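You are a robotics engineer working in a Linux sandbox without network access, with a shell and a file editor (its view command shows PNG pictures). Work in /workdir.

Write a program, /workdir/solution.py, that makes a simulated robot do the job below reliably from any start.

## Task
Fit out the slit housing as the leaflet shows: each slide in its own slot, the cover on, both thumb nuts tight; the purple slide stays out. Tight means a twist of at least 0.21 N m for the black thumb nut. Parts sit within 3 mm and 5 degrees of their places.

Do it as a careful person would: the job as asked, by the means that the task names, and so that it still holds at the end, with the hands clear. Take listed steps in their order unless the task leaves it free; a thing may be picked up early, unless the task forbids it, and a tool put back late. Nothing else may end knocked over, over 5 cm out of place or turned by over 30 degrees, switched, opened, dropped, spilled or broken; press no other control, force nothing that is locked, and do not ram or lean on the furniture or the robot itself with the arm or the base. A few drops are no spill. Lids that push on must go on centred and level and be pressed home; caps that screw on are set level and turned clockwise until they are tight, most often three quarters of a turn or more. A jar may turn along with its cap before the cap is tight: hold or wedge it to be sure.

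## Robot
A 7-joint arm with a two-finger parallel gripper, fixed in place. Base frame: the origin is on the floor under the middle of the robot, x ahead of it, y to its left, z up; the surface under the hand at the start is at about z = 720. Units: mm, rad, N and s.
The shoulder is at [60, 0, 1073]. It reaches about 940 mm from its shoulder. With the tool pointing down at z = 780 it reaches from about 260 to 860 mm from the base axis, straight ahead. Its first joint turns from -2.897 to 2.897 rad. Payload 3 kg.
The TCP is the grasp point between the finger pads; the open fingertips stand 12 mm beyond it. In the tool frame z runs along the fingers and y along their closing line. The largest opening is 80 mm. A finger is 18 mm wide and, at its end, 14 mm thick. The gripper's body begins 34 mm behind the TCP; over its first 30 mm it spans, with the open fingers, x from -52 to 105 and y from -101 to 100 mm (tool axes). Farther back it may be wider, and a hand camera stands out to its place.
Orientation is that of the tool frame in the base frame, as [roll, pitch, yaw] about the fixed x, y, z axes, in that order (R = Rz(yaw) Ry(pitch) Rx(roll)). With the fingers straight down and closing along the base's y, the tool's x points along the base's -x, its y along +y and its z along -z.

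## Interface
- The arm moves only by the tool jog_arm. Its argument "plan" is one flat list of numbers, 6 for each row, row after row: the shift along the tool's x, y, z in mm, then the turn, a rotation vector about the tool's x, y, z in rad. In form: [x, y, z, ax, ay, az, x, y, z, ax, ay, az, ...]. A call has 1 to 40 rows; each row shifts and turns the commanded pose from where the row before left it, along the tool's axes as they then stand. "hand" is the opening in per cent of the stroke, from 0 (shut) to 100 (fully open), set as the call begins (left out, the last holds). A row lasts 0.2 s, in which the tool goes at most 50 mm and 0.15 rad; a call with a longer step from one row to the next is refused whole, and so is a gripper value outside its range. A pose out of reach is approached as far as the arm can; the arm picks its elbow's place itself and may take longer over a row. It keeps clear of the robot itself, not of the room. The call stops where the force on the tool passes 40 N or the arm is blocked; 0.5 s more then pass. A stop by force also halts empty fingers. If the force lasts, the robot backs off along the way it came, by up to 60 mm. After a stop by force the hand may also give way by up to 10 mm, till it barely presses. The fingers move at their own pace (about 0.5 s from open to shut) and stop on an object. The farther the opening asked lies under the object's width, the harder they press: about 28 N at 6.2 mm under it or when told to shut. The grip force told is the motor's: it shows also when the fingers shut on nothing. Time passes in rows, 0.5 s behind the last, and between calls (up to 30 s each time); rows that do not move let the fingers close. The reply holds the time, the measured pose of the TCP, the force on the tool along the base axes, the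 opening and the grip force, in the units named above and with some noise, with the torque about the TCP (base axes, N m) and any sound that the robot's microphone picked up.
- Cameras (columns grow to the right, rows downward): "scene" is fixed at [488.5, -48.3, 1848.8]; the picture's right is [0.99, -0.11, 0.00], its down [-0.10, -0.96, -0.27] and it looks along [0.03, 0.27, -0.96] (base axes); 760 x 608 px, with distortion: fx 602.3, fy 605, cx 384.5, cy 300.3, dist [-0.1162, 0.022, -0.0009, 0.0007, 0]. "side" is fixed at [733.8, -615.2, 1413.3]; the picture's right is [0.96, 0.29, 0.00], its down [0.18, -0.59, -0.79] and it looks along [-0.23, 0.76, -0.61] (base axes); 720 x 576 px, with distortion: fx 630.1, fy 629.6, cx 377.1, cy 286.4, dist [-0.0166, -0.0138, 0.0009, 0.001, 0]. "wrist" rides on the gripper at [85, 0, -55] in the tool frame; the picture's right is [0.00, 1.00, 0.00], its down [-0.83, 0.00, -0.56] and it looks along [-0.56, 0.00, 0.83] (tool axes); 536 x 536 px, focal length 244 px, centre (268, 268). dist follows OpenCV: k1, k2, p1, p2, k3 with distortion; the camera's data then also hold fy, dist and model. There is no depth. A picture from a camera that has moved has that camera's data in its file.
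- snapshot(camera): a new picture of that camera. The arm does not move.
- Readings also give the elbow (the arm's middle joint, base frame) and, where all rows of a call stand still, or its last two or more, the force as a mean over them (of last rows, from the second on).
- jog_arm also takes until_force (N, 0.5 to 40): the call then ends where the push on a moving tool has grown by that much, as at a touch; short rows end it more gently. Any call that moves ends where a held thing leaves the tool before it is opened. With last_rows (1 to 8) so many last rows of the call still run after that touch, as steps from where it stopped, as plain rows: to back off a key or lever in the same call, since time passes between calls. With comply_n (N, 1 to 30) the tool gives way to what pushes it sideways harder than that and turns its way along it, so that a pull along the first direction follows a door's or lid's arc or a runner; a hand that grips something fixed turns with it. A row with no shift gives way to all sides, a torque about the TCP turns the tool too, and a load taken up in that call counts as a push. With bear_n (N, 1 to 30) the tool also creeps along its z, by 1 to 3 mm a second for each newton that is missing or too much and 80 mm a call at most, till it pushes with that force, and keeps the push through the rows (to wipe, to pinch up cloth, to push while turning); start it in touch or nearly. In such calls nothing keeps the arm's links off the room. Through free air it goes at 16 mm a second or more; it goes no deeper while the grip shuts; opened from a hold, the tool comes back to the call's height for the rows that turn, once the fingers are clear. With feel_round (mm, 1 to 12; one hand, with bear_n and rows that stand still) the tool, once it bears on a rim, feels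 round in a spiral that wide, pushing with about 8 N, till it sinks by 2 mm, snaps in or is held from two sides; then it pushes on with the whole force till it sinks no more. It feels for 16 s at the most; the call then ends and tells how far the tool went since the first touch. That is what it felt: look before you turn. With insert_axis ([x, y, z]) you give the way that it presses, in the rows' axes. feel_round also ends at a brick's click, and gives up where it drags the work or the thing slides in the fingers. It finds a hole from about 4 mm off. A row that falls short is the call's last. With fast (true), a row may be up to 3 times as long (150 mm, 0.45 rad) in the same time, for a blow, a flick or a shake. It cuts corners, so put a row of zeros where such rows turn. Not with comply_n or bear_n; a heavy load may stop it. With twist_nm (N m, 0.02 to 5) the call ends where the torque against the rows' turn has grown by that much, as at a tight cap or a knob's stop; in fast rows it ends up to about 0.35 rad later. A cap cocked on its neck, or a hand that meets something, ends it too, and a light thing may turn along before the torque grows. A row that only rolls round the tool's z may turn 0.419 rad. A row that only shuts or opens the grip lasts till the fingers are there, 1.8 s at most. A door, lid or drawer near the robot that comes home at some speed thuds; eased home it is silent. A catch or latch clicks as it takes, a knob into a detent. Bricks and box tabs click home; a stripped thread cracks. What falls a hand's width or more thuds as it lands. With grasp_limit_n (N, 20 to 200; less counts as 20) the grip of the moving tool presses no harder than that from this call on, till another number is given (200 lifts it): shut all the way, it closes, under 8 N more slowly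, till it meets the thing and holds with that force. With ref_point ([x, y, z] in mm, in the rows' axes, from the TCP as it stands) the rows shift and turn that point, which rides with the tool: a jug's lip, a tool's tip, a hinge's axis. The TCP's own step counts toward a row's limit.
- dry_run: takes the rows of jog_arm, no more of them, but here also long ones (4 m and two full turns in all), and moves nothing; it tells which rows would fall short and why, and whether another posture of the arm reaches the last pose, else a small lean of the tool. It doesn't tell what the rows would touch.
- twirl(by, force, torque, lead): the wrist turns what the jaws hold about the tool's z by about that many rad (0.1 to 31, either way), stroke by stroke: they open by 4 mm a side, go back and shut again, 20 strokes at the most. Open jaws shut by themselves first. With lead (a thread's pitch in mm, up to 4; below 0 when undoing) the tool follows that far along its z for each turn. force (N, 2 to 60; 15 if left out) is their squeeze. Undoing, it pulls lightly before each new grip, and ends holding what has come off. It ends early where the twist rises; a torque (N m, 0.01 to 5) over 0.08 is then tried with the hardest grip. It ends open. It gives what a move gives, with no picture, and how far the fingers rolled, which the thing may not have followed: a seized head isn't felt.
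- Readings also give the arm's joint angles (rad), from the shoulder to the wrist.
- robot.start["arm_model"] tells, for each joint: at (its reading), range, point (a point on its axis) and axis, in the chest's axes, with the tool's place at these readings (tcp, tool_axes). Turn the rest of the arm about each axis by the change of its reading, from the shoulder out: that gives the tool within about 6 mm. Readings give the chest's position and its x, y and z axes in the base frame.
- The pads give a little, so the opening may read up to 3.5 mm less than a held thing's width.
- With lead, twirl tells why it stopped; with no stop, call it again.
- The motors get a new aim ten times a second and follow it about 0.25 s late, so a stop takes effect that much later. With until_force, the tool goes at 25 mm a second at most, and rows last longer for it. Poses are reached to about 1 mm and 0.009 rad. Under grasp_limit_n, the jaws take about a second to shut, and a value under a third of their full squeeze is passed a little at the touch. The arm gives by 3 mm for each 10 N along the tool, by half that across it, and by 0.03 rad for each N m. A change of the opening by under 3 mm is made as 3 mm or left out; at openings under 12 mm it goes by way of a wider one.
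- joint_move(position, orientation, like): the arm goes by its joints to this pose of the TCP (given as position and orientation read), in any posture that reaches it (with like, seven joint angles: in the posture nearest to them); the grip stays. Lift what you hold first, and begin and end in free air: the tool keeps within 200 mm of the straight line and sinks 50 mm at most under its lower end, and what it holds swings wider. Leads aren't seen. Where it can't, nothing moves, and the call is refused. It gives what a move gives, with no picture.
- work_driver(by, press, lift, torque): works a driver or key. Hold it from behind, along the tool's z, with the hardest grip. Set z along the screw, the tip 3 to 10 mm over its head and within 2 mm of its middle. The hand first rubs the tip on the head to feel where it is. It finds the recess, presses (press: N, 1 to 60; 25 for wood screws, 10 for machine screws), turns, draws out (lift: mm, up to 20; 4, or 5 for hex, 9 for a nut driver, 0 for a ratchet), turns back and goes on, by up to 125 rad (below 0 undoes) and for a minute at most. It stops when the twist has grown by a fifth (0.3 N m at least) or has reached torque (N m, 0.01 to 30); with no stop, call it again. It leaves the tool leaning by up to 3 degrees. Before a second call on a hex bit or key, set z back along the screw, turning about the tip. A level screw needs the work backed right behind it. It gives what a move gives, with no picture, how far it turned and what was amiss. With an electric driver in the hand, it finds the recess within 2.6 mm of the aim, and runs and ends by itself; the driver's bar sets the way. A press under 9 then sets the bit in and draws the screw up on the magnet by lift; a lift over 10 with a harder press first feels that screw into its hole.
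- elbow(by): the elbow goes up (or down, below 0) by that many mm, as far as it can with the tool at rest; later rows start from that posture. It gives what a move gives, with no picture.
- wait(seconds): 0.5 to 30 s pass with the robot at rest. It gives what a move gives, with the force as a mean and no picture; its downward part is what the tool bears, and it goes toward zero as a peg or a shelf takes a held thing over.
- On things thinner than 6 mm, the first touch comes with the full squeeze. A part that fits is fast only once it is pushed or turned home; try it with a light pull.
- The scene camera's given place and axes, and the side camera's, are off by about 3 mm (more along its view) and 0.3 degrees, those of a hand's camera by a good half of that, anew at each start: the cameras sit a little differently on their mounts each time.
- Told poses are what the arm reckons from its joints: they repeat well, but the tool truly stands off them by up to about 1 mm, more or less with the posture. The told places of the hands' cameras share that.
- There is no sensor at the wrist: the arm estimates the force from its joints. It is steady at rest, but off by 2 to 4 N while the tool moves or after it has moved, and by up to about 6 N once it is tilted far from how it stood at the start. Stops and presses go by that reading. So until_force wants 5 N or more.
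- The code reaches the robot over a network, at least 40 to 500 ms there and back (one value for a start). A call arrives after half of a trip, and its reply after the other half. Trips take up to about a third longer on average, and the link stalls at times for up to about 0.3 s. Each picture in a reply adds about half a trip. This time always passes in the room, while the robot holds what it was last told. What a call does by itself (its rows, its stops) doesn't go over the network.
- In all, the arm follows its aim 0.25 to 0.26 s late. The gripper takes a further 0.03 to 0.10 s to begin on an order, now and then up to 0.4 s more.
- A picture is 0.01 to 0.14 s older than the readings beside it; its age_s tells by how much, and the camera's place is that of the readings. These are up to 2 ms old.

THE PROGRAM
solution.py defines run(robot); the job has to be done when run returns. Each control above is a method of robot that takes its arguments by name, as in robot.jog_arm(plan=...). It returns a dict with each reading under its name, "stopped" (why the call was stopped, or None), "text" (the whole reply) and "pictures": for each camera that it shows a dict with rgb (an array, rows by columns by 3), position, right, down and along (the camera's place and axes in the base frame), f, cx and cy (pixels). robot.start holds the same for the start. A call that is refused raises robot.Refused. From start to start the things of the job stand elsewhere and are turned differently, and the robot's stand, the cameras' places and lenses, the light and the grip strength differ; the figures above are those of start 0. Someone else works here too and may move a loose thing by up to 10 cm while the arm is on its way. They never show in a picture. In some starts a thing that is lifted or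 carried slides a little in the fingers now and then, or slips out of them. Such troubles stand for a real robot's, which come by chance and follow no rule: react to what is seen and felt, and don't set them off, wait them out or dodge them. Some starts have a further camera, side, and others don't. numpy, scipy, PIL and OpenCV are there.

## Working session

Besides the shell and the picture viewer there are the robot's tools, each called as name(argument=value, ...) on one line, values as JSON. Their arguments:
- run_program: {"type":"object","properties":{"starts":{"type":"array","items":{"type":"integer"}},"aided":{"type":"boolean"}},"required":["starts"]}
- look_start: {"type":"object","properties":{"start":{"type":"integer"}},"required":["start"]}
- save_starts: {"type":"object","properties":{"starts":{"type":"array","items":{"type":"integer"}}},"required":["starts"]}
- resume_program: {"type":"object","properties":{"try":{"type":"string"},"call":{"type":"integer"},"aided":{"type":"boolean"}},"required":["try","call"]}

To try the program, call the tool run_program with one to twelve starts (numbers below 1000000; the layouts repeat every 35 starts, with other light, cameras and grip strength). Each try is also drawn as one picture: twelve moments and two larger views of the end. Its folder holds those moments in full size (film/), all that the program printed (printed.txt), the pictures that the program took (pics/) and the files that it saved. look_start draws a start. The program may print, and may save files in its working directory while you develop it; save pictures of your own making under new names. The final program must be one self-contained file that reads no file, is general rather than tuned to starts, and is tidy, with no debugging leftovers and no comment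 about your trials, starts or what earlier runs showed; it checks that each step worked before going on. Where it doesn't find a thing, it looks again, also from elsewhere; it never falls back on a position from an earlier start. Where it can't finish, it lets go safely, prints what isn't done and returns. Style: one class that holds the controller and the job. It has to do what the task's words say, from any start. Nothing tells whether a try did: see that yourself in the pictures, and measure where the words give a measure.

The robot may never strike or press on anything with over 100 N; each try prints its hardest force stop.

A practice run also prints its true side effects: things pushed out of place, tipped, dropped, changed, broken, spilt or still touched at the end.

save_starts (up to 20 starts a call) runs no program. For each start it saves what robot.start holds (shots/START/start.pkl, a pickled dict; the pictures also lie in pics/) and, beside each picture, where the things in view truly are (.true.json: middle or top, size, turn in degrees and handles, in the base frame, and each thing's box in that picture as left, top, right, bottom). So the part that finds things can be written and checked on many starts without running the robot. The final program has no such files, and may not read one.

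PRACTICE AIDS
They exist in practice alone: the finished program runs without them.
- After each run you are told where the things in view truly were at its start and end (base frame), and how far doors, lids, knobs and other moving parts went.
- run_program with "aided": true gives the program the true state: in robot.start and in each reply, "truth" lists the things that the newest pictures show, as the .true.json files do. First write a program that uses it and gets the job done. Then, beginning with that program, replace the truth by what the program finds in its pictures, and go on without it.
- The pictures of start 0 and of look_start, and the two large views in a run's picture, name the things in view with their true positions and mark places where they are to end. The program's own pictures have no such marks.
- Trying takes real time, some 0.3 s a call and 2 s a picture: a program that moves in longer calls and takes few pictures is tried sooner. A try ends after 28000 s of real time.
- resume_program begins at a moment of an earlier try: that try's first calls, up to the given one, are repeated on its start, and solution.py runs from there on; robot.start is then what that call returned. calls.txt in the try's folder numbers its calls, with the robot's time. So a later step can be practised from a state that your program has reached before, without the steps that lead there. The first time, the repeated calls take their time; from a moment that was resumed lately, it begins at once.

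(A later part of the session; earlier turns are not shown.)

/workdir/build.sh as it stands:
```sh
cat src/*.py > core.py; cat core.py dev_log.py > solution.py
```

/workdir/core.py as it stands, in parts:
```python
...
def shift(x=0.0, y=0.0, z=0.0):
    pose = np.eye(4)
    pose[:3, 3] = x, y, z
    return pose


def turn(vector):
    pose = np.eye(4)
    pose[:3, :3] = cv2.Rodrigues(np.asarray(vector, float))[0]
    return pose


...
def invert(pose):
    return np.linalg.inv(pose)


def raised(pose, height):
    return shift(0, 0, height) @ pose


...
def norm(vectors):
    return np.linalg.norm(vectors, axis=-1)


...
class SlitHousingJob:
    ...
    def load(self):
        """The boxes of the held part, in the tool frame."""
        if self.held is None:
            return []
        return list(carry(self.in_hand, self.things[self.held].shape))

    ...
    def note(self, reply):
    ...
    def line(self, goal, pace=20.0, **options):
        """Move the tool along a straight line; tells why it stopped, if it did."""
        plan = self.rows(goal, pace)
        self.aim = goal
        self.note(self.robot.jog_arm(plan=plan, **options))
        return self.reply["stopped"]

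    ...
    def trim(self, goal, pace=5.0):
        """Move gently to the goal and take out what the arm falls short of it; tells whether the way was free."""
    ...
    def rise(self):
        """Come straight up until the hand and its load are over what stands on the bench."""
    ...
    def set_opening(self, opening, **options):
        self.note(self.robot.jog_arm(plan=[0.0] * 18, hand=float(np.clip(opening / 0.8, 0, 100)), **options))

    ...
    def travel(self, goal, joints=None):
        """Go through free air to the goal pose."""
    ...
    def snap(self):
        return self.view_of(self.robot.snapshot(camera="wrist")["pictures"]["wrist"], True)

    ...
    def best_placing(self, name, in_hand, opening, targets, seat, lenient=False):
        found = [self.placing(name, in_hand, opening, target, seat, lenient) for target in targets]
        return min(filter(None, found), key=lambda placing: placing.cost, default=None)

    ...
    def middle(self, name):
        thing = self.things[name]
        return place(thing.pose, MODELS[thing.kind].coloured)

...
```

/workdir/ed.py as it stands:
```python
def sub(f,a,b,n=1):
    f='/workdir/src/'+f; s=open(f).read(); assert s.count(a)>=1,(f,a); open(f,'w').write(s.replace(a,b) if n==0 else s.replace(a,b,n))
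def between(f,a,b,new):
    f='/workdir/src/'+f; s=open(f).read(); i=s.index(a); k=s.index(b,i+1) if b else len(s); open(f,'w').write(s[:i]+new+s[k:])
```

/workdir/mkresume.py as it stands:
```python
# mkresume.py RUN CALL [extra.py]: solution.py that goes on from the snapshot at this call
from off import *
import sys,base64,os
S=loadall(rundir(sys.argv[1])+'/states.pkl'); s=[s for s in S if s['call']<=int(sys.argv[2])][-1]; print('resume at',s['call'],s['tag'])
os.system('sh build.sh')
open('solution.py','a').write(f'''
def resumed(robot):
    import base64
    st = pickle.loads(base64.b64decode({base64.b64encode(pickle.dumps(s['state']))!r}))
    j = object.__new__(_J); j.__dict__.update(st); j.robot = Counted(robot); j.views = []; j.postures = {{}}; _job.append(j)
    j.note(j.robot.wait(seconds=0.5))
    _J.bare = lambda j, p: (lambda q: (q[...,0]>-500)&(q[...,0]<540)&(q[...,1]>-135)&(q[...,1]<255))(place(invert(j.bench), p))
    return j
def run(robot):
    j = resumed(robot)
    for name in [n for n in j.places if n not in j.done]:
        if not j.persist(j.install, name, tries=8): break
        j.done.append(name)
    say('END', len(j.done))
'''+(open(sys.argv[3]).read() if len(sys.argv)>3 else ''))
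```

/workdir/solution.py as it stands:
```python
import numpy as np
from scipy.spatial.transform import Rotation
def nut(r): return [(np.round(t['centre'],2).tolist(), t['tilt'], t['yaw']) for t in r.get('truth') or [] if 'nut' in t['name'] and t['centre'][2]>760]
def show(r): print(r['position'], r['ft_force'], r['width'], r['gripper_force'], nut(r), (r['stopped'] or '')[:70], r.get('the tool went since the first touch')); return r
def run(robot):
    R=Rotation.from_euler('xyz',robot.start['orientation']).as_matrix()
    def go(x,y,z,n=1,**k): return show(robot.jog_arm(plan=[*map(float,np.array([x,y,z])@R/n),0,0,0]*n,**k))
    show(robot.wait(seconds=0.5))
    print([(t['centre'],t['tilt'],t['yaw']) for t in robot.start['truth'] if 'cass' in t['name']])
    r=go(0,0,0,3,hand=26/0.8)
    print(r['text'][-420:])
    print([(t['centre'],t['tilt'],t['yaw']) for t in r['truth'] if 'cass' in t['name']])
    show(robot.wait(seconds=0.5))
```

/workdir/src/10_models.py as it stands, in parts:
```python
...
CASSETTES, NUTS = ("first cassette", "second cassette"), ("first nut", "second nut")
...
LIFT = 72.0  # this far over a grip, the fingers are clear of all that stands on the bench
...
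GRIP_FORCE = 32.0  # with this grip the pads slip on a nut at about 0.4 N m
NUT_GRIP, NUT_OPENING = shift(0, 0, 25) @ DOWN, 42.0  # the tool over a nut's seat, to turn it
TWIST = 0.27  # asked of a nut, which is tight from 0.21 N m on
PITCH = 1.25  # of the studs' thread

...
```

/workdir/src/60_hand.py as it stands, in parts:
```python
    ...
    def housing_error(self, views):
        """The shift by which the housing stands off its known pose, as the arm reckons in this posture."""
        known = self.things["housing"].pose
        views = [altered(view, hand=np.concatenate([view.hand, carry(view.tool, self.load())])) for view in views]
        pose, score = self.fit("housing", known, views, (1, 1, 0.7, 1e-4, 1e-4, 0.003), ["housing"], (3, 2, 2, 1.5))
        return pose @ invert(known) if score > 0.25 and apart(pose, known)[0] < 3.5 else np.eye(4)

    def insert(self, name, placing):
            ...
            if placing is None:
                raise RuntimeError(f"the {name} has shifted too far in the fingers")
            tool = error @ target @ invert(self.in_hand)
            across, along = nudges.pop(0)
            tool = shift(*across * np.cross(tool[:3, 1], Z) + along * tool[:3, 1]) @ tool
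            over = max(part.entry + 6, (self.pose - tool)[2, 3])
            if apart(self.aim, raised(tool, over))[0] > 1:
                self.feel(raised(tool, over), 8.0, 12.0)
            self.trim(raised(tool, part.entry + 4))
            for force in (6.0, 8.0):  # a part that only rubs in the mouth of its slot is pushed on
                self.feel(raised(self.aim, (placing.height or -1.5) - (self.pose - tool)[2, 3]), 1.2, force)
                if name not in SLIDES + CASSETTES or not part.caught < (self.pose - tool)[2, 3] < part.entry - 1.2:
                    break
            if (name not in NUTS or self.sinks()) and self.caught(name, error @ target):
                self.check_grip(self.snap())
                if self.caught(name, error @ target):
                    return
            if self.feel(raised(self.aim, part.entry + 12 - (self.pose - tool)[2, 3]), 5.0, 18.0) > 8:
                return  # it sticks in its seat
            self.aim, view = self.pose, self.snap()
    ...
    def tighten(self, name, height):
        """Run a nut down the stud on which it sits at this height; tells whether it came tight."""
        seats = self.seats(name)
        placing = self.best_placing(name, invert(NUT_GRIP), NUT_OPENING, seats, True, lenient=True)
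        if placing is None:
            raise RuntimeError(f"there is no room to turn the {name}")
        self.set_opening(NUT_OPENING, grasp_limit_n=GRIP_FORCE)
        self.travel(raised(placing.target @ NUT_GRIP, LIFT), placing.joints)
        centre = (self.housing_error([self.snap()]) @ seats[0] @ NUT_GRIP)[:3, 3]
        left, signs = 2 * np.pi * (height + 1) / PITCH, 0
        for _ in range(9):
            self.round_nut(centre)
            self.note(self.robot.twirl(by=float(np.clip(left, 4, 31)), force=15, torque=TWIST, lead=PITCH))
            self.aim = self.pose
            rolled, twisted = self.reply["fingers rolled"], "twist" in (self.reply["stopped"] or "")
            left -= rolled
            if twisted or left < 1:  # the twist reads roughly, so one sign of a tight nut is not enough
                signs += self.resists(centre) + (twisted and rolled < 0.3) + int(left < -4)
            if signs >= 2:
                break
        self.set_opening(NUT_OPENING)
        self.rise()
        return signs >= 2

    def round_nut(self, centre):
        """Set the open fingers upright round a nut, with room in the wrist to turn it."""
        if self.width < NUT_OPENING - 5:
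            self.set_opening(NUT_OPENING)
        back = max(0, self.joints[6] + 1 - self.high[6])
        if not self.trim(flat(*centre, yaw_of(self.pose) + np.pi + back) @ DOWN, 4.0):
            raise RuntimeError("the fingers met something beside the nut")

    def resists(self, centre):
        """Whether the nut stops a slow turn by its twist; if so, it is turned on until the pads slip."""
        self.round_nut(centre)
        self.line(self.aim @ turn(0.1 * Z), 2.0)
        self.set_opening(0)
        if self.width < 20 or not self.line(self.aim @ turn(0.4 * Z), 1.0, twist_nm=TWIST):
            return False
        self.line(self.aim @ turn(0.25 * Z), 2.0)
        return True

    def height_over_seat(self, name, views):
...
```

```bash
cd /workdir && awk -F'[][]' '$2>=100 && $2<=165' runs/041_start59/dev.txt | cut -c1-130; echo; grep "twirl\|resists\|tight\|SITS .nut" runs/041_start61/dev.txt runs/041_start65/dev.txt runs/041_start62/dev.txt -h | cut -c1-150
```

```text
[102]   caught True (0.2,-0.2,-0.3|0.1,0.1,-0.1)
[103]   grip 0.44/0.67 (-0.2,0.1,-0.3|-0.1,-0.0,0.1) 
[103]   caught True (0.4,-0.4,-0.1|0.1,-0.0,-0.2)
[112]   housing 0.75/0.75 (0.0,0.5,0.3|-0.0,-0.0,0.0)
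[112]  SITS scas 0.72/0.72 -0.4
[112] PICK yell (38.0,49.8,28.2) w16 o30 lean24 cost2.1 slant0
[116]  confirm yell 0.68/0.68 moved 1.6 [ 0.9 -1.1  0. ]
[125]   grip 0.14/0.28 (0.0,-0.1,0.0|0.1,0.0,-0.0) 
[125] INSERT yell lean55 cam-0.8 h8 cost1.7
[130]   housing 0.42/0.42 (0.8,-0.4,1.2|0.0,-0.0,0.0)
[130]   grip 0.18/0.49 (2.4,0.1,4.9|-0.1,-24.6,0.0) 
[135]   caught True (-0.5,0.7,-1.3|0.3,0.1,-0.2)
[136]   grip - (0.0,-0.0,0.0|0.0,-0.0,0.0) 
[136]   caught True (-0.5,0.7,-1.3|0.3,0.1,-0.2)
[146]   housing 0.64/0.64 (-0.0,0.7,0.1|-0.0,0.0,0.0)
[146]  SITS yell 0.25/0.28 None
[155]  find yell 0.64 (-0.6,-1.3,52.5) t85
[155]  looked round (-47.7,0.0,62.5)
[155] PICK yell (-47.4,-0.7,69.7) w16 o30 lean40 cost1.3 slant0
[161]  confirm yell 0.64/0.64 moved 0.2 [ 0.  -0.2  0. ]

[442]  SITS fnut 0.62/0.71 6.9
[451]   twirl 31.0 18.85 7 798.2 44.1 None
[456]   twirl 20.8 20.019 8 799.9 42.9 None
[463]   stop resists new r 40: the torque grew by the amount asked 801.5 0.1
[464]   resists True 0.11
[470]   twirl 4.0 3.997 3 802.8 42.5 None
[477]   resists False 0.11
[483]   twirl 4.0 0.017 2 802.5 41.7 the twist at the wrist rose to the torque asked for
[490]   resists False 0.06
[492]   tight True
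[500]  SITS fnut 0.74/0.74 -0.2
[535]  SITS snut 0.53/0.72 7.5
[544]   twirl 31.0 17.628 7 799.5 44.1 None
[549]   twirl 25.2 19.897 7 799.3 42.5 None
[554]   twirl 5.3 0.367 2 801.9 41.7 the twist at the wrist rose to the torque asked for
[558]   stop resists new r 40: the torque grew by the amount asked 802.5 0.23
[559]   resists True 0.13
[565]   twirl 4.9 4.939 7 801.6 42.1 None
[572]   stop resists new r 20: the torque grew by the amount asked 801.6 0.07
[573]   resists True 0.21
[575]   tight True
[582]  SITS snut 0.74/0.74 -0.1
[682]  SITS fnut 0.20/0.76 7.4
[691]   twirl 31.0 18.85 7 796.8 43.0 None
[696]   twirl 23.6 16.581 6 797.1 43.0 None
[701]   twirl 7.0 4.084 7 800.8 41.8 the twist at the wrist rose to the torque asked for
[708]   stop resists new r 3: the torque grew by the amount asked 800.9 0.21
[709]   resists True 0.08
[713]   twirl 4.0 0.175 2 801.0 42.9 the twist at the wrist rose to the torque asked for
[717]   resists False 0.23
[719]   tight True
[726]  SITS fnut 0.77/0.77 0.2
[763]  SITS snut 0.21/0.74 7.1
[773]   twirl 31.0 19.897 7 797.0 43.5 None
[778]   twirl 20.9 16.406 6 797.0 43.0 None
[783]   twirl 4.5 4.468 3 800.4 42.2 None
[790]   stop resists new r 9: the torque grew by the amount asked 801.3 0.04
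[791]   resists True 0.33
[797]   twirl 4.0 0.314 2 800.2 42.9 the twist at the wrist rose to the torque asked for
[804]   stop resists new r 3: the torque grew by the amount asked 801.0 0.16
[805]   resists True 0.14
[807]   tight True
[814]  SITS snut 0.77/0.77 0.1
[517]  SITS fnut 0.23/0.68 7.3
[526]   twirl 31.0 17.104 6 798.0 42.2 None
[531]   twirl 24.5 16.755 6 797.4 42.9 None
[536]   twirl 7.8 5.271 9 803.1 27.4 the arm has no room for the strokes
[542]   twirl 4.0 2.67 3 800.1 42.9 the twist at the wrist rose to the torque asked for
[549]   resists False 0.18
[555]   twirl 4.0 3.997 6 800.3 42.2 None
[562]   stop resists new r 4: the torque grew by the amount asked 800.3 -0.3
[563]   resists True 0.08
[565]   tight True
[572]  SITS fnut 0.69/0.69 0.4
[609]  SITS snut 0.14/0.64 7.2
[619]   twirl 31.0 19.897 7 798.0 43.7 None
[624]   twirl 21.3 16.581 6 798.2 41.8 None
[629]   twirl 4.7 4.677 3 800.2 42.5 None
[636]   stop resists new r 18: the torque grew by the amount asked 800.9 0.01
[637]   resists True 0.2
[643]   twirl 4.0 2.583 4 799.9 42.5 the twist at the wrist rose to the torque asked for
[650]   resists False 0.05
[656]   twirl 4.0 3.543 8 799.8 41.8 the twist at the wrist rose to the torque asked for
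[663]   stop resists new r 3: the torque grew by the amount asked 800.9 -0.33
[664]   resists True -0.31
[666]   tight True
[674]  SITS snut 0.66/0.66 -0.2
```

```bash
cd /workdir && grep "whit" runs/041_start65/dev.txt | cut -c1-130 | head -3;  awk -F'[][]' '$2>=360 && $2<=560' runs/041_start65/dev.txt | cut -c1-130
```

```text
[32]  find whit 0.69 (-255.9,227.8,1.5) t83
[35]  order ['yellow', 'green', 'red', 'blue', 'white']
[372] SETBACK the white is not where it was
[365]   housing 0.71/0.71 (-0.1,-0.0,0.0|0.0,0.0,0.0)
[365]  SITS blue 0.73/0.73 -0.2
[372] SETBACK the white is not where it was
[383]  find whit 0.71 (-255.6,227.2,1.5) t83
[383]  looked round (-297.2,248.3,7.5)
[391] SETBACK the white is not where it was
[402]  find whit 0.71 (-255.7,227.2,1.5) t83
[402]  looked round (-296.9,247.8,7.5)
[410]  confirm whit 0.38/0.49 moved 6.4 [ 1.9 -6.  -0. ]
[410] SHOVED whit (-282.7,259.5,28.1) [-0.5 -0.9] 84 lean46
[418]  confirm whit 0.29/0.77 moved 6.8 [-1.9  6.3  0. ]
[418] SHOVED whit (-230.6,250.9,17.6) [-0.9 -0.5] 148 lean22
[425]  confirm whit 0.58/0.58 moved 0.7 [-0.3  0.6 -0. ]
[431]   stop feel reach_down r 4: the arm was blocked 751.2 -0.11
[431] SETBACK the hand met something on its way down to the white
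[467]  find whit 0.68 (-256.1,227.3,1.5) t83
[473] SETBACK the white is not where it was
[484]  find whit 0.70 (-255.5,227.1,1.5) t83
[484]  looked round (-297.3,248.1,7.5)
[490]  confirm whit 0.72/0.72 moved 0.1 [-0.  0.  0.]
[499] SHOVED whit (-278.1,260.7,30.7) [-0.9 -0.5] 144 lean34
[512]  find whit 0.70 (-268.0,225.8,1.5) t83
[512]  looked round (-416.3,178.7,7.5)
[523]  confirm whit 0.68/0.68 moved 1.6 [-0.4  1.3  0. ]
[532] SHOVED whit (-299.5,256.9,21.8) [ 0. -1.] 84 lean34
```

```bash
cd /workdir && export OMP_NUM_THREADS=1 OPENBLAS_NUM_THREADS=1 && cat > /tmp/e.py <<'E'
from ed import *
sub('60_hand.py','''            self.trim(raised(tool, part.entry + 4))
''','''            self.trim(raised(tool, part.entry + 4))
            if name in NUTS:  # the thread takes a nut with a jerk, which a firm grip would pass on to the arm
                self.set_opening(0, grasp_limit_n=LIGHT_GRIP)
''')
sub('10_models.py','''NUT_GRIP, NUT_OPENING =''','''LIGHT_GRIP = 20.0
NUT_GRIP, NUT_OPENING =''')
E
PYTHONPATH=/workdir python3 /tmp/e.py; cat > audit.py <<'E'

def run(robot):
    j = resumed(robot)
    def yaw(name):
        r = robot.snapshot(camera='wrist')
        t = min([t for t in r['truth'] if 'nut' in t['name']], key=lambda t: norm(j.middle(name) - t['centre'])); return t['yaw']
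    for name in NUTS:
        seats = j.seats(name)
        placing = j.best_placing(name, invert(NUT_GRIP), NUT_OPENING, seats, True, lenient=True)
        j.set_opening(NUT_OPENING, grasp_limit_n=22)
        j.travel(raised(placing.target @ NUT_GRIP, LIFT), placing.joints)
        centre = (j.housing_error([j.snap()]) @ seats[0] @ NUT_GRIP)[:3, 3]
        j.round_nut(centre); out = [yaw(name)]
        for g, a in ((22, .3), (32, .3), (20, -.3), (24, -.3), (32, -.3)):
            j.set_opening(0, grasp_limit_n=g); f = j.reply['gripper_force']; j.line(j.aim @ turn(a * Z), 2.0); j.set_opening(NUT_OPENING); out.append((f, a, yaw(name)))
        print(name, out); j.rise()
E
python3 mkresume.py 041_start61 585 audit.py
```

```text
resume at 585 look_from/withdraw/logged/persist/persist/work
```

resume_program(try="041_start61", call=585, aided=true)

```text
start 61: the program ran to its end; ended at 1493 s after 62 calls; force stops 0; side effects: none; picture: runs/052_start61/film.png
truly, at the start (base frame, mm): yellow attenuator slide middle [204.0, 531.0, 725.0], turned 152.0 degrees; green nickel filter slide middle [334.0, 375.0, 725.0], turned -59.0 degrees; red divergence slit slide middle [496.0, 195.0, 725.0], turned 94.0 degrees; blue beam mask slide middle [339.0, 674.0, 725.0], turned -24.0 degrees; white scatter slit slide middle [541.0, 207.0, 727.0], turned 47.0 degrees; brass foil cassette middle [415.0, 612.0, 749.0], turned -158.0 degrees; brass foil cassette middle [283.0, 430.0, 749.0], turned 140.0 degrees; slotted cover middle [796.0, 85.0, 737.0], turned 56.0 degrees; black thumb nut middle [698.0, 133.0, 733.0], turned 164.0 degrees; black thumb nut middle [540.0, 386.0, 733.0], turned 58.0 degrees; leaflet middle [706.0, 409.0,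 853.0], turned -45.0 degrees; purple pinhole slide middle [321.0, 520.0, 759.0], turned -45.0 degrees; slide block middle [332.0, 509.0, 736.0], turned -45.0 degrees
truly, at the end (base frame, mm): yellow attenuator slide middle [514.0, 327.0, 766.0], turned -45.0 degrees; green nickel filter slide middle [531.0, 311.0, 766.0], turned -45.0 degrees; red divergence slit slide middle [548.0, 294.0, 766.0], turned 135.0 degrees; blue beam mask slide middle [565.0, 277.0, 766.0], turned 135.0 degrees; white scatter slit slide middle [582.0, 260.0, 766.0], turned 135.0 degrees; brass foil cassette middle [491.0, 352.0, 766.0], turned 135.0 degrees; brass foil cassette middle [605.0, 236.0, 766.0], turned 135.0 degrees; slotted cover middle [547.0, 294.0, 773.0], turned 135.0 degrees; black thumb nut middle [638.0, 203.0, 789.0], turned -150.0 degrees; black thumb nut middle [457.0, 384.0, 789.0], turned -179.0 degrees; leaflet middle [706.0, 409.0, 853.0], turned -45.0 degrees; cover rest middle [797.0, 85.0, 727.0], turned -34.0 degrees; slide block middle [332.0, 509.0, 736.0], turned -45.0 degrees
first nut [143.0, (21.2, 0.3, 143.0), (20.8, 0.3, 140.0), (21.4, -0.3, 146.0), (20.9, -0.3, 163.0), (21.3, -0.3, -179.0)]
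second nut [-162.0, (21.0, 0.3, -162.0), (21.2, 0.3, -162.0), (20.9, -0.3, -162.0), (20.8, -0.3, -161.0), (20.8, -0.3, -150.0)]
```

```bash
cd /workdir && export OMP_NUM_THREADS=1 OPENBLAS_NUM_THREADS=1 && cat > audit_head.py <<'E'

def run(robot):
    j = resumed(robot)
    def yaw(name):
        r = robot.snapshot(camera='wrist')
        t = min([t for t in r['truth'] if 'nut' in t['name']], key=lambda t: norm(j.middle(name) - t['centre'])); return t['yaw']
    def goto(name):
        seats = j.seats(name)
        placing = j.best_placing(name, invert(NUT_GRIP), NUT_OPENING, seats, True, lenient=True)
        j.set_opening(NUT_OPENING, grasp_limit_n=200)
        j.travel(raised(placing.target @ NUT_GRIP, LIFT), placing.joints)
        centre = (j.housing_error([j.snap()]) @ seats[0] @ NUT_GRIP)[:3, 3]
        j.round_nut(centre); return centre
    def row(*v, n=1, **k):
        j.note(j.robot.jog_arm(plan=[float(x) for x in v] * n, **k)); j.aim = j.pose if j.reply['stopped'] else j.aim @ shift(*np.array(v[:3]) * n) @ turn(np.array(v[3:]) * n); return j.reply
E
(cat audit_head.py; cat <<'E'
    name = NUTS[1]; c = goto(name)
    print('open', [row(0,0,0,0,0,.03)['wrist_torque'][2] for _ in range(5)], yaw(name))
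    j.set_opening(0); print(j.reply['gripper_force'], j.width, j.reply['wrist_torque'][2])
    print('shut', [(row(0,0,0,0,0,.03)['wrist_torque'][2], j.width) for _ in range(20)], yaw(name))
    print('wait', [robot.wait(seconds=1)['wrist_torque'][2] for _ in range(3)])
    j.set_opening(42); print('opened', j.reply['wrist_torque'][2], j.reply['ft_force'])
    print('open up', [row(0,0,-1,0,0,0)['ft_force'][2] for _ in range(3)]); row(0,0,2,0,0,0,n=3)
    j.set_opening(0)
    print('shut up', [(row(0,0,-1.5,0,0,0)['ft_force'][2], j.reply['position'][2]) for _ in range(9)])
    j.set_opening(42); print('opened', j.reply['ft_force'])
E
) > audit.py; python3 mkresume.py 041_start61 585 audit.py
```

```text
resume at 585 look_from/withdraw/logged/persist/persist/work
```

resume_program(try="041_start61", call=585, aided=true)

```text
start 61: the program ran to its end; ended at 1450 s after 56 calls; force stops 0; side effects: none; picture: runs/053_start61/film.png
truly, at the start (base frame, mm): yellow attenuator slide middle [204.0, 531.0, 725.0], turned 152.0 degrees; green nickel filter slide middle [334.0, 375.0, 725.0], turned -59.0 degrees; red divergence slit slide middle [496.0, 195.0, 725.0], turned 94.0 degrees; blue beam mask slide middle [339.0, 674.0, 725.0], turned -24.0 degrees; white scatter slit slide middle [541.0, 207.0, 727.0], turned 47.0 degrees; brass foil cassette middle [415.0, 612.0, 749.0], turned -158.0 degrees; brass foil cassette middle [283.0, 430.0, 749.0], turned 140.0 degrees; slotted cover middle [796.0, 85.0, 737.0], turned 56.0 degrees; black thumb nut middle [698.0, 133.0, 733.0], turned 164.0 degrees; black thumb nut middle [540.0, 386.0, 733.0], turned 58.0 degrees; leaflet middle [706.0, 409.0, 853.0], turned -45.0 degrees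; purple pinhole slide middle [321.0, 520.0, 759.0], turned -45.0 degrees; slide block middle [332.0, 509.0, 736.0], turned -45.0 degrees
truly, at the end (base frame, mm): yellow attenuator slide middle [514.0, 327.0, 766.0], turned -45.0 degrees; green nickel filter slide middle [531.0, 311.0, 766.0], turned -45.0 degrees; red divergence slit slide middle [548.0, 294.0, 766.0], turned 135.0 degrees; blue beam mask slide middle [565.0, 277.0, 766.0], turned 135.0 degrees; white scatter slit slide middle [582.0, 260.0, 766.0], turned 135.0 degrees; brass foil cassette middle [491.0, 352.0, 766.0], turned 135.0 degrees; brass foil cassette middle [605.0, 236.0, 766.0], turned 135.0 degrees; slotted cover middle [547.0, 294.0, 773.0], turned 135.0 degrees; black thumb nut middle [638.0, 203.0, 789.0], turned -162.0 degrees; black thumb nut middle [457.0, 384.0, 789.0], turned 143.0 degrees; leaflet middle [706.0, 409.0, 853.0], turned -45.0 degrees; cover rest middle [797.0, 85.0, 727.0], turned -34.0 degrees; slide block middle [332.0, 509.0, 736.0], turned -45.0 degrees
open [0.1, 0.09, 0.15, 0.21, 0.25] -162.0
20.4 27.3 0.26
shut [(0.47, 27.3), (0.42, 27.3), (0.25, 27.3), (0.15, 27.3), (0.27, 27.3), (0.11, 26.9), (0.15, 26.9), (0.06, 26.9), (0.02, 26.9), (0.28, 26.5), (0.32, 26.5), (0.42, 26.5), (0.3, 26.9), (0.17, 26.9), (0.19, 26.9), (0.29, 27.3), (0.35, 27.3), (0.27, 27.3), (0.28, 27.3), (0.19, 27.3)] -162.0
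wait [0.13, -0.01, -0.06]
opened 0.06 [-0.2, -2.1, -0.6]
open up [-0.9, -1.2, -1.1]
shut up [(-1.3, 799.2), (-4.4, 799.3), (-9.5, 799.3), (-9.5, 800.9), (-9.7, 802.9), (-9.3, 804.3), (-13.2, 804.3), (-14.5, 805.2), (-11.7, 808.9)]
opened [0.2, -0.7, 2.8]
```

```bash
cd /workdir && export OMP_NUM_THREADS=1 OPENBLAS_NUM_THREADS=1 && (cat audit_head.py; cat <<'E'
    for name in NUTS:
        c = goto(name); out = [yaw(name)]
        def stroke(tag, step, total=1.2):
            j.line(j.aim @ turn(-total * Z)); j.round_nut(c); j.set_opening(0); r = row(0,0,0,0,0,step,n=round(total/step)); j.set_opening(42)
            out.append((tag, r['wrist_torque'][2], (r['stopped'] or '')[:60], yaw(name)))
        for s in (.03, .03, .12, .12, .4, .4, .4): stroke(s, s)
        j.line(j.aim @ turn(-1 * Z)); j.round_nut(c)
        for tq in (.3, .6):
            j.note(robot.twirl(by=3., force=60, torque=tq)); j.aim = j.pose; out.append((tq, j.reply['fingers rolled'], j.reply['stopped'], yaw(name)))
        print(out); j.set_opening(42); j.rise()
E
) > audit.py; python3 mkresume.py 041_start61 585 audit.py
```

```text
resume at 585 look_from/withdraw/logged/persist/persist/work
```

resume_program(try="041_start61", call=585, aided=true)

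```text
start 61: the program ran to its end; ended at 1685 s after 172 calls; force stops 0; side effects: none; picture: runs/054_start61/film.png
truly, at the start (base frame, mm): yellow attenuator slide middle [204.0, 531.0, 725.0], turned 152.0 degrees; green nickel filter slide middle [334.0, 375.0, 725.0], turned -59.0 degrees; red divergence slit slide middle [496.0, 195.0, 725.0], turned 94.0 degrees; blue beam mask slide middle [339.0, 674.0, 725.0], turned -24.0 degrees; white scatter slit slide middle [541.0, 207.0, 727.0], turned 47.0 degrees; brass foil cassette middle [415.0, 612.0, 749.0], turned -158.0 degrees; brass foil cassette middle [283.0, 430.0, 749.0], turned 140.0 degrees; slotted cover middle [796.0, 85.0, 737.0], turned 56.0 degrees; black thumb nut middle [698.0, 133.0, 733.0], turned 164.0 degrees; black thumb nut middle [540.0, 386.0, 733.0], turned 58.0 degrees; leaflet middle [706.0, 409.0, 853.0], turned -45.0 degrees; purple pinhole slide middle [321.0, 520.0, 759.0], turned -45.0 degrees; slide block middle [332.0, 509.0, 736.0], turned -45.0 degrees
truly, at the end (base frame, mm): yellow attenuator slide middle [514.0, 327.0, 766.0], turned -45.0 degrees; green nickel filter slide middle [531.0, 311.0, 766.0], turned -45.0 degrees; red divergence slit slide middle [548.0, 294.0, 766.0], turned 135.0 degrees; blue beam mask slide middle [565.0, 277.0, 766.0], turned 135.0 degrees; white scatter slit slide middle [582.0, 260.0, 766.0], turned 135.0 degrees; brass foil cassette middle [491.0, 352.0, 766.0], turned 135.0 degrees; brass foil cassette middle [605.0, 236.0, 766.0], turned 135.0 degrees; slotted cover middle [547.0, 294.0, 773.0], turned 135.0 degrees; black thumb nut middle [638.0, 203.0, 789.0], turned -164.0 degrees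; black thumb nut middle [457.0, 384.0, 789.0], turned 136.0 degrees; leaflet middle [706.0, 409.0, 853.0], turned -45.0 degrees; cover rest middle [797.0, 85.0, 727.0], turned -34.0 degrees; slide block middle [332.0, 509.0, 736.0], turned -45.0 degrees
[143.0, (0.03, 0.27, '', 140.0), (0.03, 0.32, '', 140.0), (0.12, 0.22, '', 139.0), (0.12, 0.45, '', 139.0), (0.4, 0.21, '', 139.0), (0.4, 0.16, '', 138.0), (0.4, 0.23, '', 137.0), (0.3, 3.002, None, 136.0), (0.6, 3.002, None, 136.0)]
[-162.0, (0.03, 0.36, '', -162.0), (0.03, 0.39, '', -163.0), (0.12, 0.14, '', -163.0), (0.12, 0.17, '', -163.0), (0.4, 0.26, '', -163.0), (0.4, 0.09, '', -164.0), (0.4, 0.08, '', -164.0), (0.3, 3.002, None, -164.0), (0.6, 3.002, None, -164.0)]
```

```bash
cd /workdir && ls -d runs/03[89]*; for d in runs/03[89]*; do cut -c1-260 $d/printed.txt | head -30; tail -25 $d/solution.py | cut -c1-200; done
```

```text
runs/038_start42
runs/039_start45
23.4 -0.374
open back 41.7 0.0 [-0.02, -0.08, -0.05, -0.06, -0.11, -0.04, -0.13, -0.07, -0.05, -0.07] -0.07 -0.883
open cw 41.7 0.0 [-0.05, -0.12, -0.09, -0.06, -0.03, -0.14, -0.13, -0.1, -0.11, -0.07] -0.09 -0.627
open back 41.7 0.0 [-0.05, 0.01, -0.09, -0.08, -0.04, 0.0, -0.03, -0.05, -0.04, -0.05] -0.05 -0.883
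shut cw 20 27.4 19.9 [-0.16, -0.17, 0.01, 0.02, 0.12, 0.14, 0.09, 0.02, -0.01, 0.13] 0.07 -0.634
[0.15, -0.1, -0.1]
[0.13, -0.14, -0.06]
shut cw 28 27.2 26.2 [-0.06, -0.23, -0.04, 0.12, 0.27, 0.3, 0.28, 0.21, 0.18, 0.23] 0.19 -0.627
[-0.11, -0.33, 0.02]
[0.08, -0.27, -0.06]
shut cw 200 26.6 39.7 [0.08, -0.02, 0.17, 0.2, 0.44, 0.2, 0.56, 0.58, 0.55, 0.51] 0.4 -0.632
[0.11, -0.2, 0.36]
[0.13, -0.31, 0.06]
import numpy as np
def run(robot):
    def sweep(tag, step, n=10):
        t=[]
        for _ in range(n):
            r=robot.jog_arm(plan=[0,0,0,0,0,step/2]*2); t.append(r['wrist_torque'][2])
        print(tag, r['width'], r['gripper_force'], t, round(float(np.mean(t[2:])),2), r['joint angles'][6])
    print(robot.start['gripper_force'], robot.start['joint angles'][6])
    robot.jog_arm(plan=[0.]*18, hand=52)
    sweep('open back', -0.06)
    sweep('open cw', 0.03)
    sweep('open back', -0.03)
    for lim in (20, 28, 200):
        robot.jog_arm(plan=[0.]*18, hand=0, grasp_limit_n=lim)
        sweep(f'shut cw {lim}', 0.03)
        r=robot.wait(seconds=2); print(r['wrist_torque'])
        robot.jog_arm(plan=[0.]*18, hand=52)
        r=robot.wait(seconds=2); print(r['wrist_torque'])
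        robot.jog_arm(plan=[0,0,0,0,0,-.3])
        except (RuntimeError, LookupError, j.robot.Refused) as e: say('SETBACK', e); raise
        except Exception as e: say('SETBACK BUG', repr(e)); say(traceback.format_exc()); raise
    return _persist(j, logged, *a, **k)
_J.pick, _J.insert, _J.persist = pick, insert, persist
def run(robot):
    j = _J(Counted(robot)); _job.append(j)
    try: j.work()
    except Exception: say(traceback.format_exc()); raise
    finally: say('END', len(j.done), f'cpu {time.process_time():.0f}s clock {j.reply["clock"]:.0f}s')
wrap('sinks', lambda j, pre, r: say('  sinks', r, j.reply.get('the tool went since the first touch'), j.reply['ft_force']))
wrap('shove', lambda j, pre, r, n, p: say('SHOVED', short(n), inH(j, p.at), p.way @ j.bench[:3, :2], f'{p.length:.0f} lean{lean_of(p.at)/DEG:.0f}'))

def resumed(robot):
    import base64
    st = pickle.loads(base64.b64decode(b'gASVsykAAAAAAAB9lCiMBnRoaW5nc5R9lCiMBWJlbmNolIwFdHlwZXOUjA9TaW1wbGVOYW1lc3BhY2WUk5QpUpR9lCiMBGtpbmSUaAOMBHBvc2WUjBZudW1weS5fY29yZS5tdWx0aWFycmF5lIwMX3JlY29uc3R
    j = object.__new__(_J); j.__dict__.update(st); j.robot = Counted(robot); j.views = []; j.postures = {}; _job.append(j)
    j.note(j.robot.wait(seconds=0.5))
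    _J.bare = lambda j, p: (lambda q: (q[...,0]>-500)&(q[...,0]<540)&(q[...,1]>-135)&(q[...,1]<255))(place(invert(j.bench), p))
    return j
def run(robot):
    j = resumed(robot)
    for name in [n for n in j.places if n not in j.done]:
        if not j.persist(j.install, name, tries=8): break
        j.done.append(name)
    say('END', len(j.done))
```

```bash
cd /workdir && export OMP_NUM_THREADS=1 OPENBLAS_NUM_THREADS=1 && (cat audit_head.py; cat <<'E'
    name = NUTS[0]; c = goto(name); y0 = yaw(name); D = []
    def now():
        t = min([t for t in j.reply['truth'] if 'nut' in t['name']], key=lambda t: norm(j.middle(name) - t['centre'])); return (y0 - t['yaw'] + 180) % 360 - 180
    j.set_opening(0)
    for k in range(8):
        while now() > -60: row(0,0,0,0,0,-.1,n=2)
        for _ in range(30):
            r = row(0,0,0,0,0,.06); D.append((k, now(), r['wrist_torque'][2], r['joint angles'][6]))
            if now() > -5: break
        j.set_opening(42); D.append((k, 999, j.reply['wrist_torque'][2], 0)); j.round_nut(c); j.set_opening(0)
    np.save('curve.npy', D)
    row(0,0,0,0,0,-.1,n=10); j.set_opening(42); out = [now()]
    for g in (20, 20, 20, 23, 23, 26, 26, 30, 30, 35, 35, 200, 200):
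        j.line(j.aim @ turn(-1.2 * Z)); j.round_nut(c); j.set_opening(0, grasp_limit_n=g); r = row(0,0,0,0,0,.04,n=30); j.set_opening(42)
        out.append((r['gripper_force'], now()))
    print(out)
E
) > audit.py; tail -1 runs/037_start42/calls.txt; python3 mkresume.py 037_start42 9999 audit.py
```

```text
746 1616.5 s snapshot
resume at 746 look_from/withdraw/logged/persist/persist/work
```

resume_program(try="037_start42", call=746, aided=true)

```text
start 42: the program ran to its end; ended at 2073 s after 366 calls; force stops 0; side effects: none; picture: runs/055_start42/film.png
truly, at the start (base frame, mm): yellow attenuator slide middle [312.0, 413.0, 725.0], turned -70.0 degrees; green nickel filter slide middle [256.0, 656.0, 725.0], turned 4.0 degrees; red divergence slit slide middle [457.0, 617.0, 725.0], turned 143.0 degrees; blue beam mask slide middle [442.0, 497.0, 749.0], turned 54.0 degrees; white scatter slit slide middle [171.0, 547.0, 725.0], turned -131.0 degrees; brass foil cassette middle [250.0, 476.0, 749.0], turned 125.0 degrees; brass foil cassette middle [407.0, 334.0, 749.0], turned -112.0 degrees; slotted cover middle [861.0, 108.0, 737.0], turned 29.0 degrees; black thumb nut middle [499.0, 245.0, 733.0], turned 84.0 degrees; black thumb nut middle [587.0, 167.0, 733.0], turned 82.0 degrees; purple pinhole slide middle [338.0, 526.0, 759.0], turned -36.0 degrees; slide block middle [351.0, 516.0, 736.0], turned -36.0 degrees
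truly, at the end (base frame, mm): yellow attenuator slide middle [514.0, 328.0, 766.0], turned 135.0 degrees; green nickel filter slide middle [531.0, 310.0, 766.0], turned 135.0 degrees; red divergence slit slide middle [548.0, 294.0, 766.0], turned 135.0 degrees; blue beam mask slide middle [565.0, 277.0, 766.0], turned -45.0 degrees; white scatter slit slide middle [582.0, 259.0, 766.0], turned 135.0 degrees; brass foil cassette middle [491.0, 351.0, 766.0], turned -45.0 degrees; brass foil cassette middle [605.0, 236.0, 766.0], turned 134.0 degrees; slotted cover middle [548.0, 294.0, 773.0], turned 135.0 degrees; black thumb nut middle [457.0, 384.0, 789.0], turned 77.0 degrees; black thumb nut middle [638.0, 203.0, 789.0], turned 115.0 degrees; slide block middle [370.0, 536.0, 736.0], turned -49.0 degrees; purple pinhole slide middle [359.0, 548.0, 759.0], turned -49.0 degrees; leaflet middle [705.0, 381.0, 853.0], turned -50.0 degrees
[-58.0, (17.5, -2.0), (17.9, -1.0), (17.8, 0.0), (22.2, 3.0), (21.9, 3.0), (20.7, 4.0), (21.5, 4.0), (25.3, 5.0), (25.2, 6.0), (29.6, 6.0), (30.3, 7.0), (40.5, 11.0), (39.9, 12.0)]
```

```bash
cd /workdir && python3 -c "
import numpy as np,glob
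D=np.load(glob.glob('runs/055*/curve.npy')[0])
print('open',D[D[:,1]==999,2])
for a in range(-75,5,5):
    m=(D[:,1]>=a)&(D[:,1]<a+5)
    if m.any(): print(a,m.sum(),D[m,2].mean().round(2),D[m,2].std().round(2))
"
```

```text
open [-0.17 -0.04 -0.07 -0.05 -0.07 -0.01 -0.06  0.02]
-70 7 -0.01 0.05
-65 8 -0.0 0.05
-60 14 -0.03 0.07
-55 8 -0.08 0.03
-50 15 -0.05 0.08
-45 9 -0.03 0.04
-40 13 -0.0 0.04
-35 11 -0.02 0.05
-30 12 -0.06 0.06
-25 12 -0.04 0.04
-20 9 -0.03 0.05
-15 15 0.02 0.1
-10 9 0.11 0.12
-5 15 0.13 0.1
```

```bash
cd /workdir && export OMP_NUM_THREADS=1 OPENBLAS_NUM_THREADS=1 && cat > /tmp/e.py <<'E'
from ed import *
sub('60_hand.py','''            if signs >= 2:
                break
        self.set_opening(NUT_OPENING)
''','''            if signs >= 2:
                break
        for _ in range(2):  # the last strokes go on until the pads slip over the knurl
            self.round_nut(centre)
            self.set_opening(0)
            self.line(self.aim @ turn(STROKE * Z), 6.0)
        self.set_opening(NUT_OPENING)
''')
sub('60_hand.py','''self.joints[6] + 1 - self.high[6])''','''self.joints[6] + STROKE + 0.3 - self.high[6])''')
sub('60_hand.py','''        """Whether the nut stops a slow turn by its twist; if so, it is turned on until the pads slip."""''','''        """Whether the nut stops a slow turn by its twist."""''')
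sub('60_hand.py','''        if self.width < 20 or not self.line(self.aim @ turn(0.4 * Z), 1.0, twist_nm=TWIST):
            return False
        self.line(self.aim @ turn(0.25 * Z), 2.0)
        return True
''','''        return self.width > 20 and bool(self.line(self.aim @ turn(0.6 * Z), 1.5, twist_nm=TWIST))
''')
sub('10_models.py','''PITCH = 1.25''','''STROKE = 1.1  # of the wrist on a tight nut
PITCH = 1.25''')
E
PYTHONPATH=/workdir python3 /tmp/e.py; sh build.sh; cat g5.py; python3 g5.py 041_start65:372 041_start65:391 041_start65:410 041_start65:425 041_start65:473 041_start65:490; grep -H "blocked" runs/0[34]*/dev.txt | cut -c1-120
```

```text
# g5.py run:call ... : held part, housing and studs drawn
from off import *
import sys
ims=[]
for a in sys.argv[1:]:
    r,c=a.split(':'); j,v=restore(r,int(c)); items=[('housing',j.things['housing'].pose)]+([(j.things[j.held].kind,v.tool@j.in_hand)] if j.held else [])
    ctr=place(v.tool,[0,0,45]); R=105; im=overlay(j,v,items,ctr,R,2); u=j.project(v,np.array([ctr]))[0].astype(int)-R
    for x in STUDS:
      for p in j.project(v,place(j.things['housing'].pose,[x*X+4*o+z*Z for o in ring(8) for z in (56,70)])): cv2.circle(im,(int((p[0]-u[0]+.5)*2),int((p[1]-u[1]+.5)*2)),0,(0,255,0),-1)
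    cv2.putText(im,f'{r[4:]} {v.call}',(3,14),0,.5,(0,255,255)); ims.append(im)
mont(ims,'v/a.png',3 if len(ims)>3 else len(ims))
runs/041_start65/dev.txt:[431]   stop feel reach_down r 4: the arm was blocked 751.2 -0.11
```

View /workdir/v/a.png

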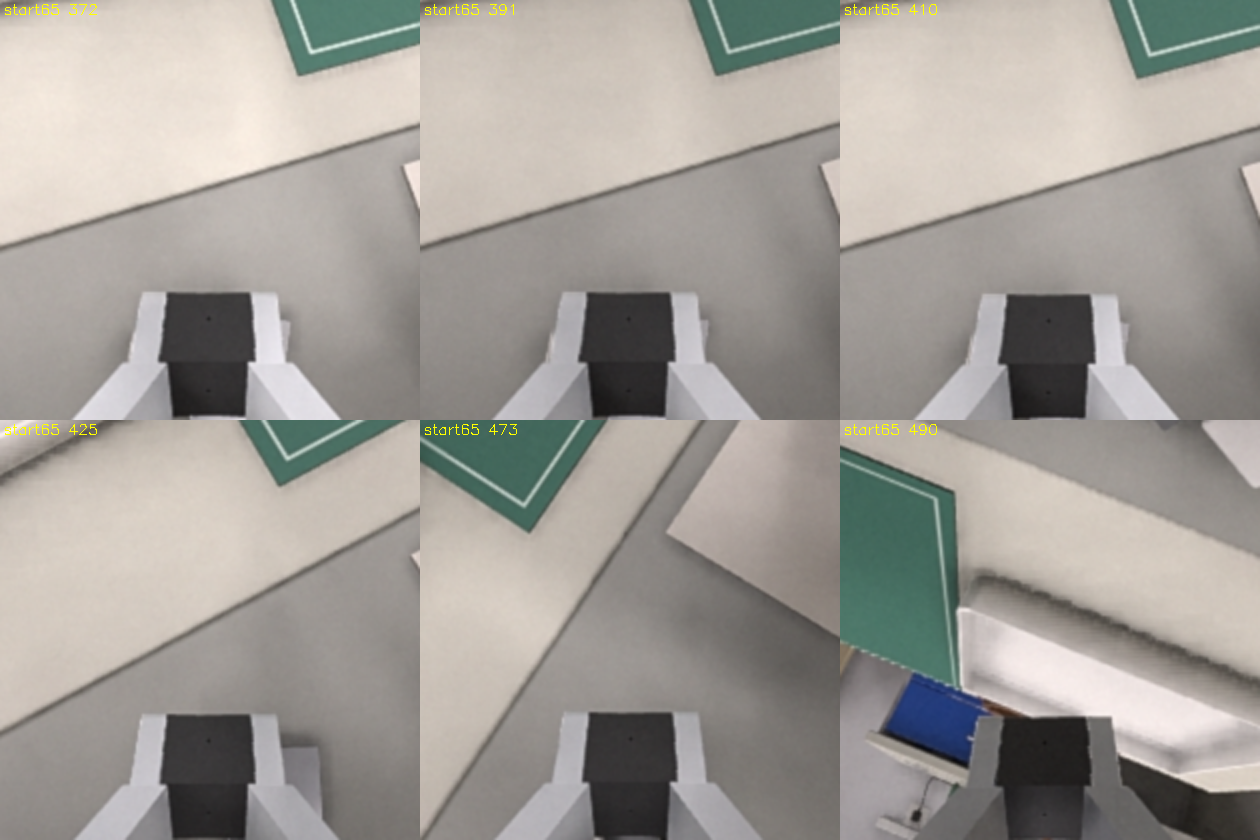

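```bash
cd /workdir && cat > solution.py <<'E'
def run(robot):
    print(robot.start['text'])
    for c in ('scene','side','wrist'):
        try: robot.snapshot(camera=c)
        except robot.Refused: pass
E
```

```text
(no output)
```

resume_program(try="041_start65", call=431)

```text
start 65: the program ran to its end; ended at 872 s after 3 calls; force stops 0; side effects: op pinhole is still touched; picture: runs/056_start65/film.png
truly, at the start (base frame, mm): yellow attenuator slide middle [428.0, -582.0, 727.0], turned 143.0 degrees; green nickel filter slide middle [628.0, -415.0, 725.0], turned 108.0 degrees; red divergence slit slide middle [358.0, -389.0, 725.0], turned 23.0 degrees; blue beam mask slide middle [549.0, -241.0, 725.0], turned -132.0 degrees; white scatter slit slide middle [733.0, -519.0, 725.0], turned 18.0 degrees; brass foil cassette middle [468.0, -317.0, 749.0], turned 94.0 degrees; brass foil cassette middle [679.0, -210.0, 749.0], turned -72.0 degrees; slotted cover middle [149.0, -812.0, 737.0], turned -38.0 degrees; black thumb nut middle [203.0, -573.0, 733.0], turned 24.0 degrees; black thumb nut middle [269.0, -701.0, 733.0], turned 52.0 degrees; purple pinhole slide middle [591.0, -321.0, 759.0], turned -135.0 degrees; slide block middle [580.0, -332.0, 736.0], turned -135.0 degrees
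truly, at the end (base frame, mm): yellow attenuator slide middle [397.0, -514.0, 766.0], turned 45.0 degrees; green nickel filter slide middle [381.0, -531.0, 766.0], turned 45.0 degrees; red divergence slit slide middle [364.0, -548.0, 766.0], turned 45.0 degrees; blue beam mask slide middle [348.0, -565.0, 766.0], turned 45.0 degrees; white scatter slit slide middle [733.0, -519.0, 725.0], turned 18.0 degrees; brass foil cassette middle [307.0, -606.0, 766.0], turned 45.0 degrees; brass foil cassette middle [421.0, -490.0, 766.0], turned -135.0 degrees; slotted cover middle [149.0, -812.0, 737.0], turned -38.0 degrees; black thumb nut middle [203.0, -573.0, 733.0], turned 24.0 degrees; black thumb nut middle [269.0, -701.0, 733.0], turned 52.0 degrees; cloth tray middle [951.0, -675.0, 732.0], turned 45.0 degrees; slide block middle [580.0, -332.0, 736.0], turned -135.0 degrees; purple pinhole slide middle [591.0, -321.0, 760.0], turned -135.0 degrees; leaflet middle [480.0, -706.0, 853.0], turned -135.0 degrees; wooden mortar holder middle [1064.0, -803.0, 737.0], turned 45.0 degrees
clock: 871.3
position: [740.7, -541.8, 751.2]
orientation: [-2.999, -0.796, -1.386]
ft_force: [2.3, -1.3, -2.3]
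wrist_torque: [-0.17, 0.28, -0.11]
width: 0.0
gripper_force: 28.7
joint angles: [-0.621, 1.44, -0.105, 0.747, -0.901, 0.4, -1.667]
elbow: [318.9, -195.2, 1032.8]
joints allow a turn about the tool's z of: [4.363, -1.92]
the forearm leant on something, up to 13 N
chest position: [-0.0, -0.1, 1073.2]
chest axes: [[1.0, 0.0, 0.0], [0.0, 1.0, 0.0], [0.0, 0.0, 1.0]]
stops so far: 1
stopped in row 4: the arm was blocked; the commanded pose is now the measured one
```

```bash
cd /workdir && ls runs/056*/pics; python3 -c "
import cv2,glob,numpy as np
f=sorted(glob.glob('runs/056*/pics/*.png'))
f=[x for x in f if '000_' not in x]
cv2.imwrite('v/a.png',np.hstack([cv2.resize(cv2.imread(x),None,fx=560/cv2.imread(x).shape[0],fy=560/cv2.imread(x).shape[0]) for x in f]))"
```

```text
482_scene.json
482_scene.png
483_side.json
483_side.png
484_wrist.json
484_wrist.png
```

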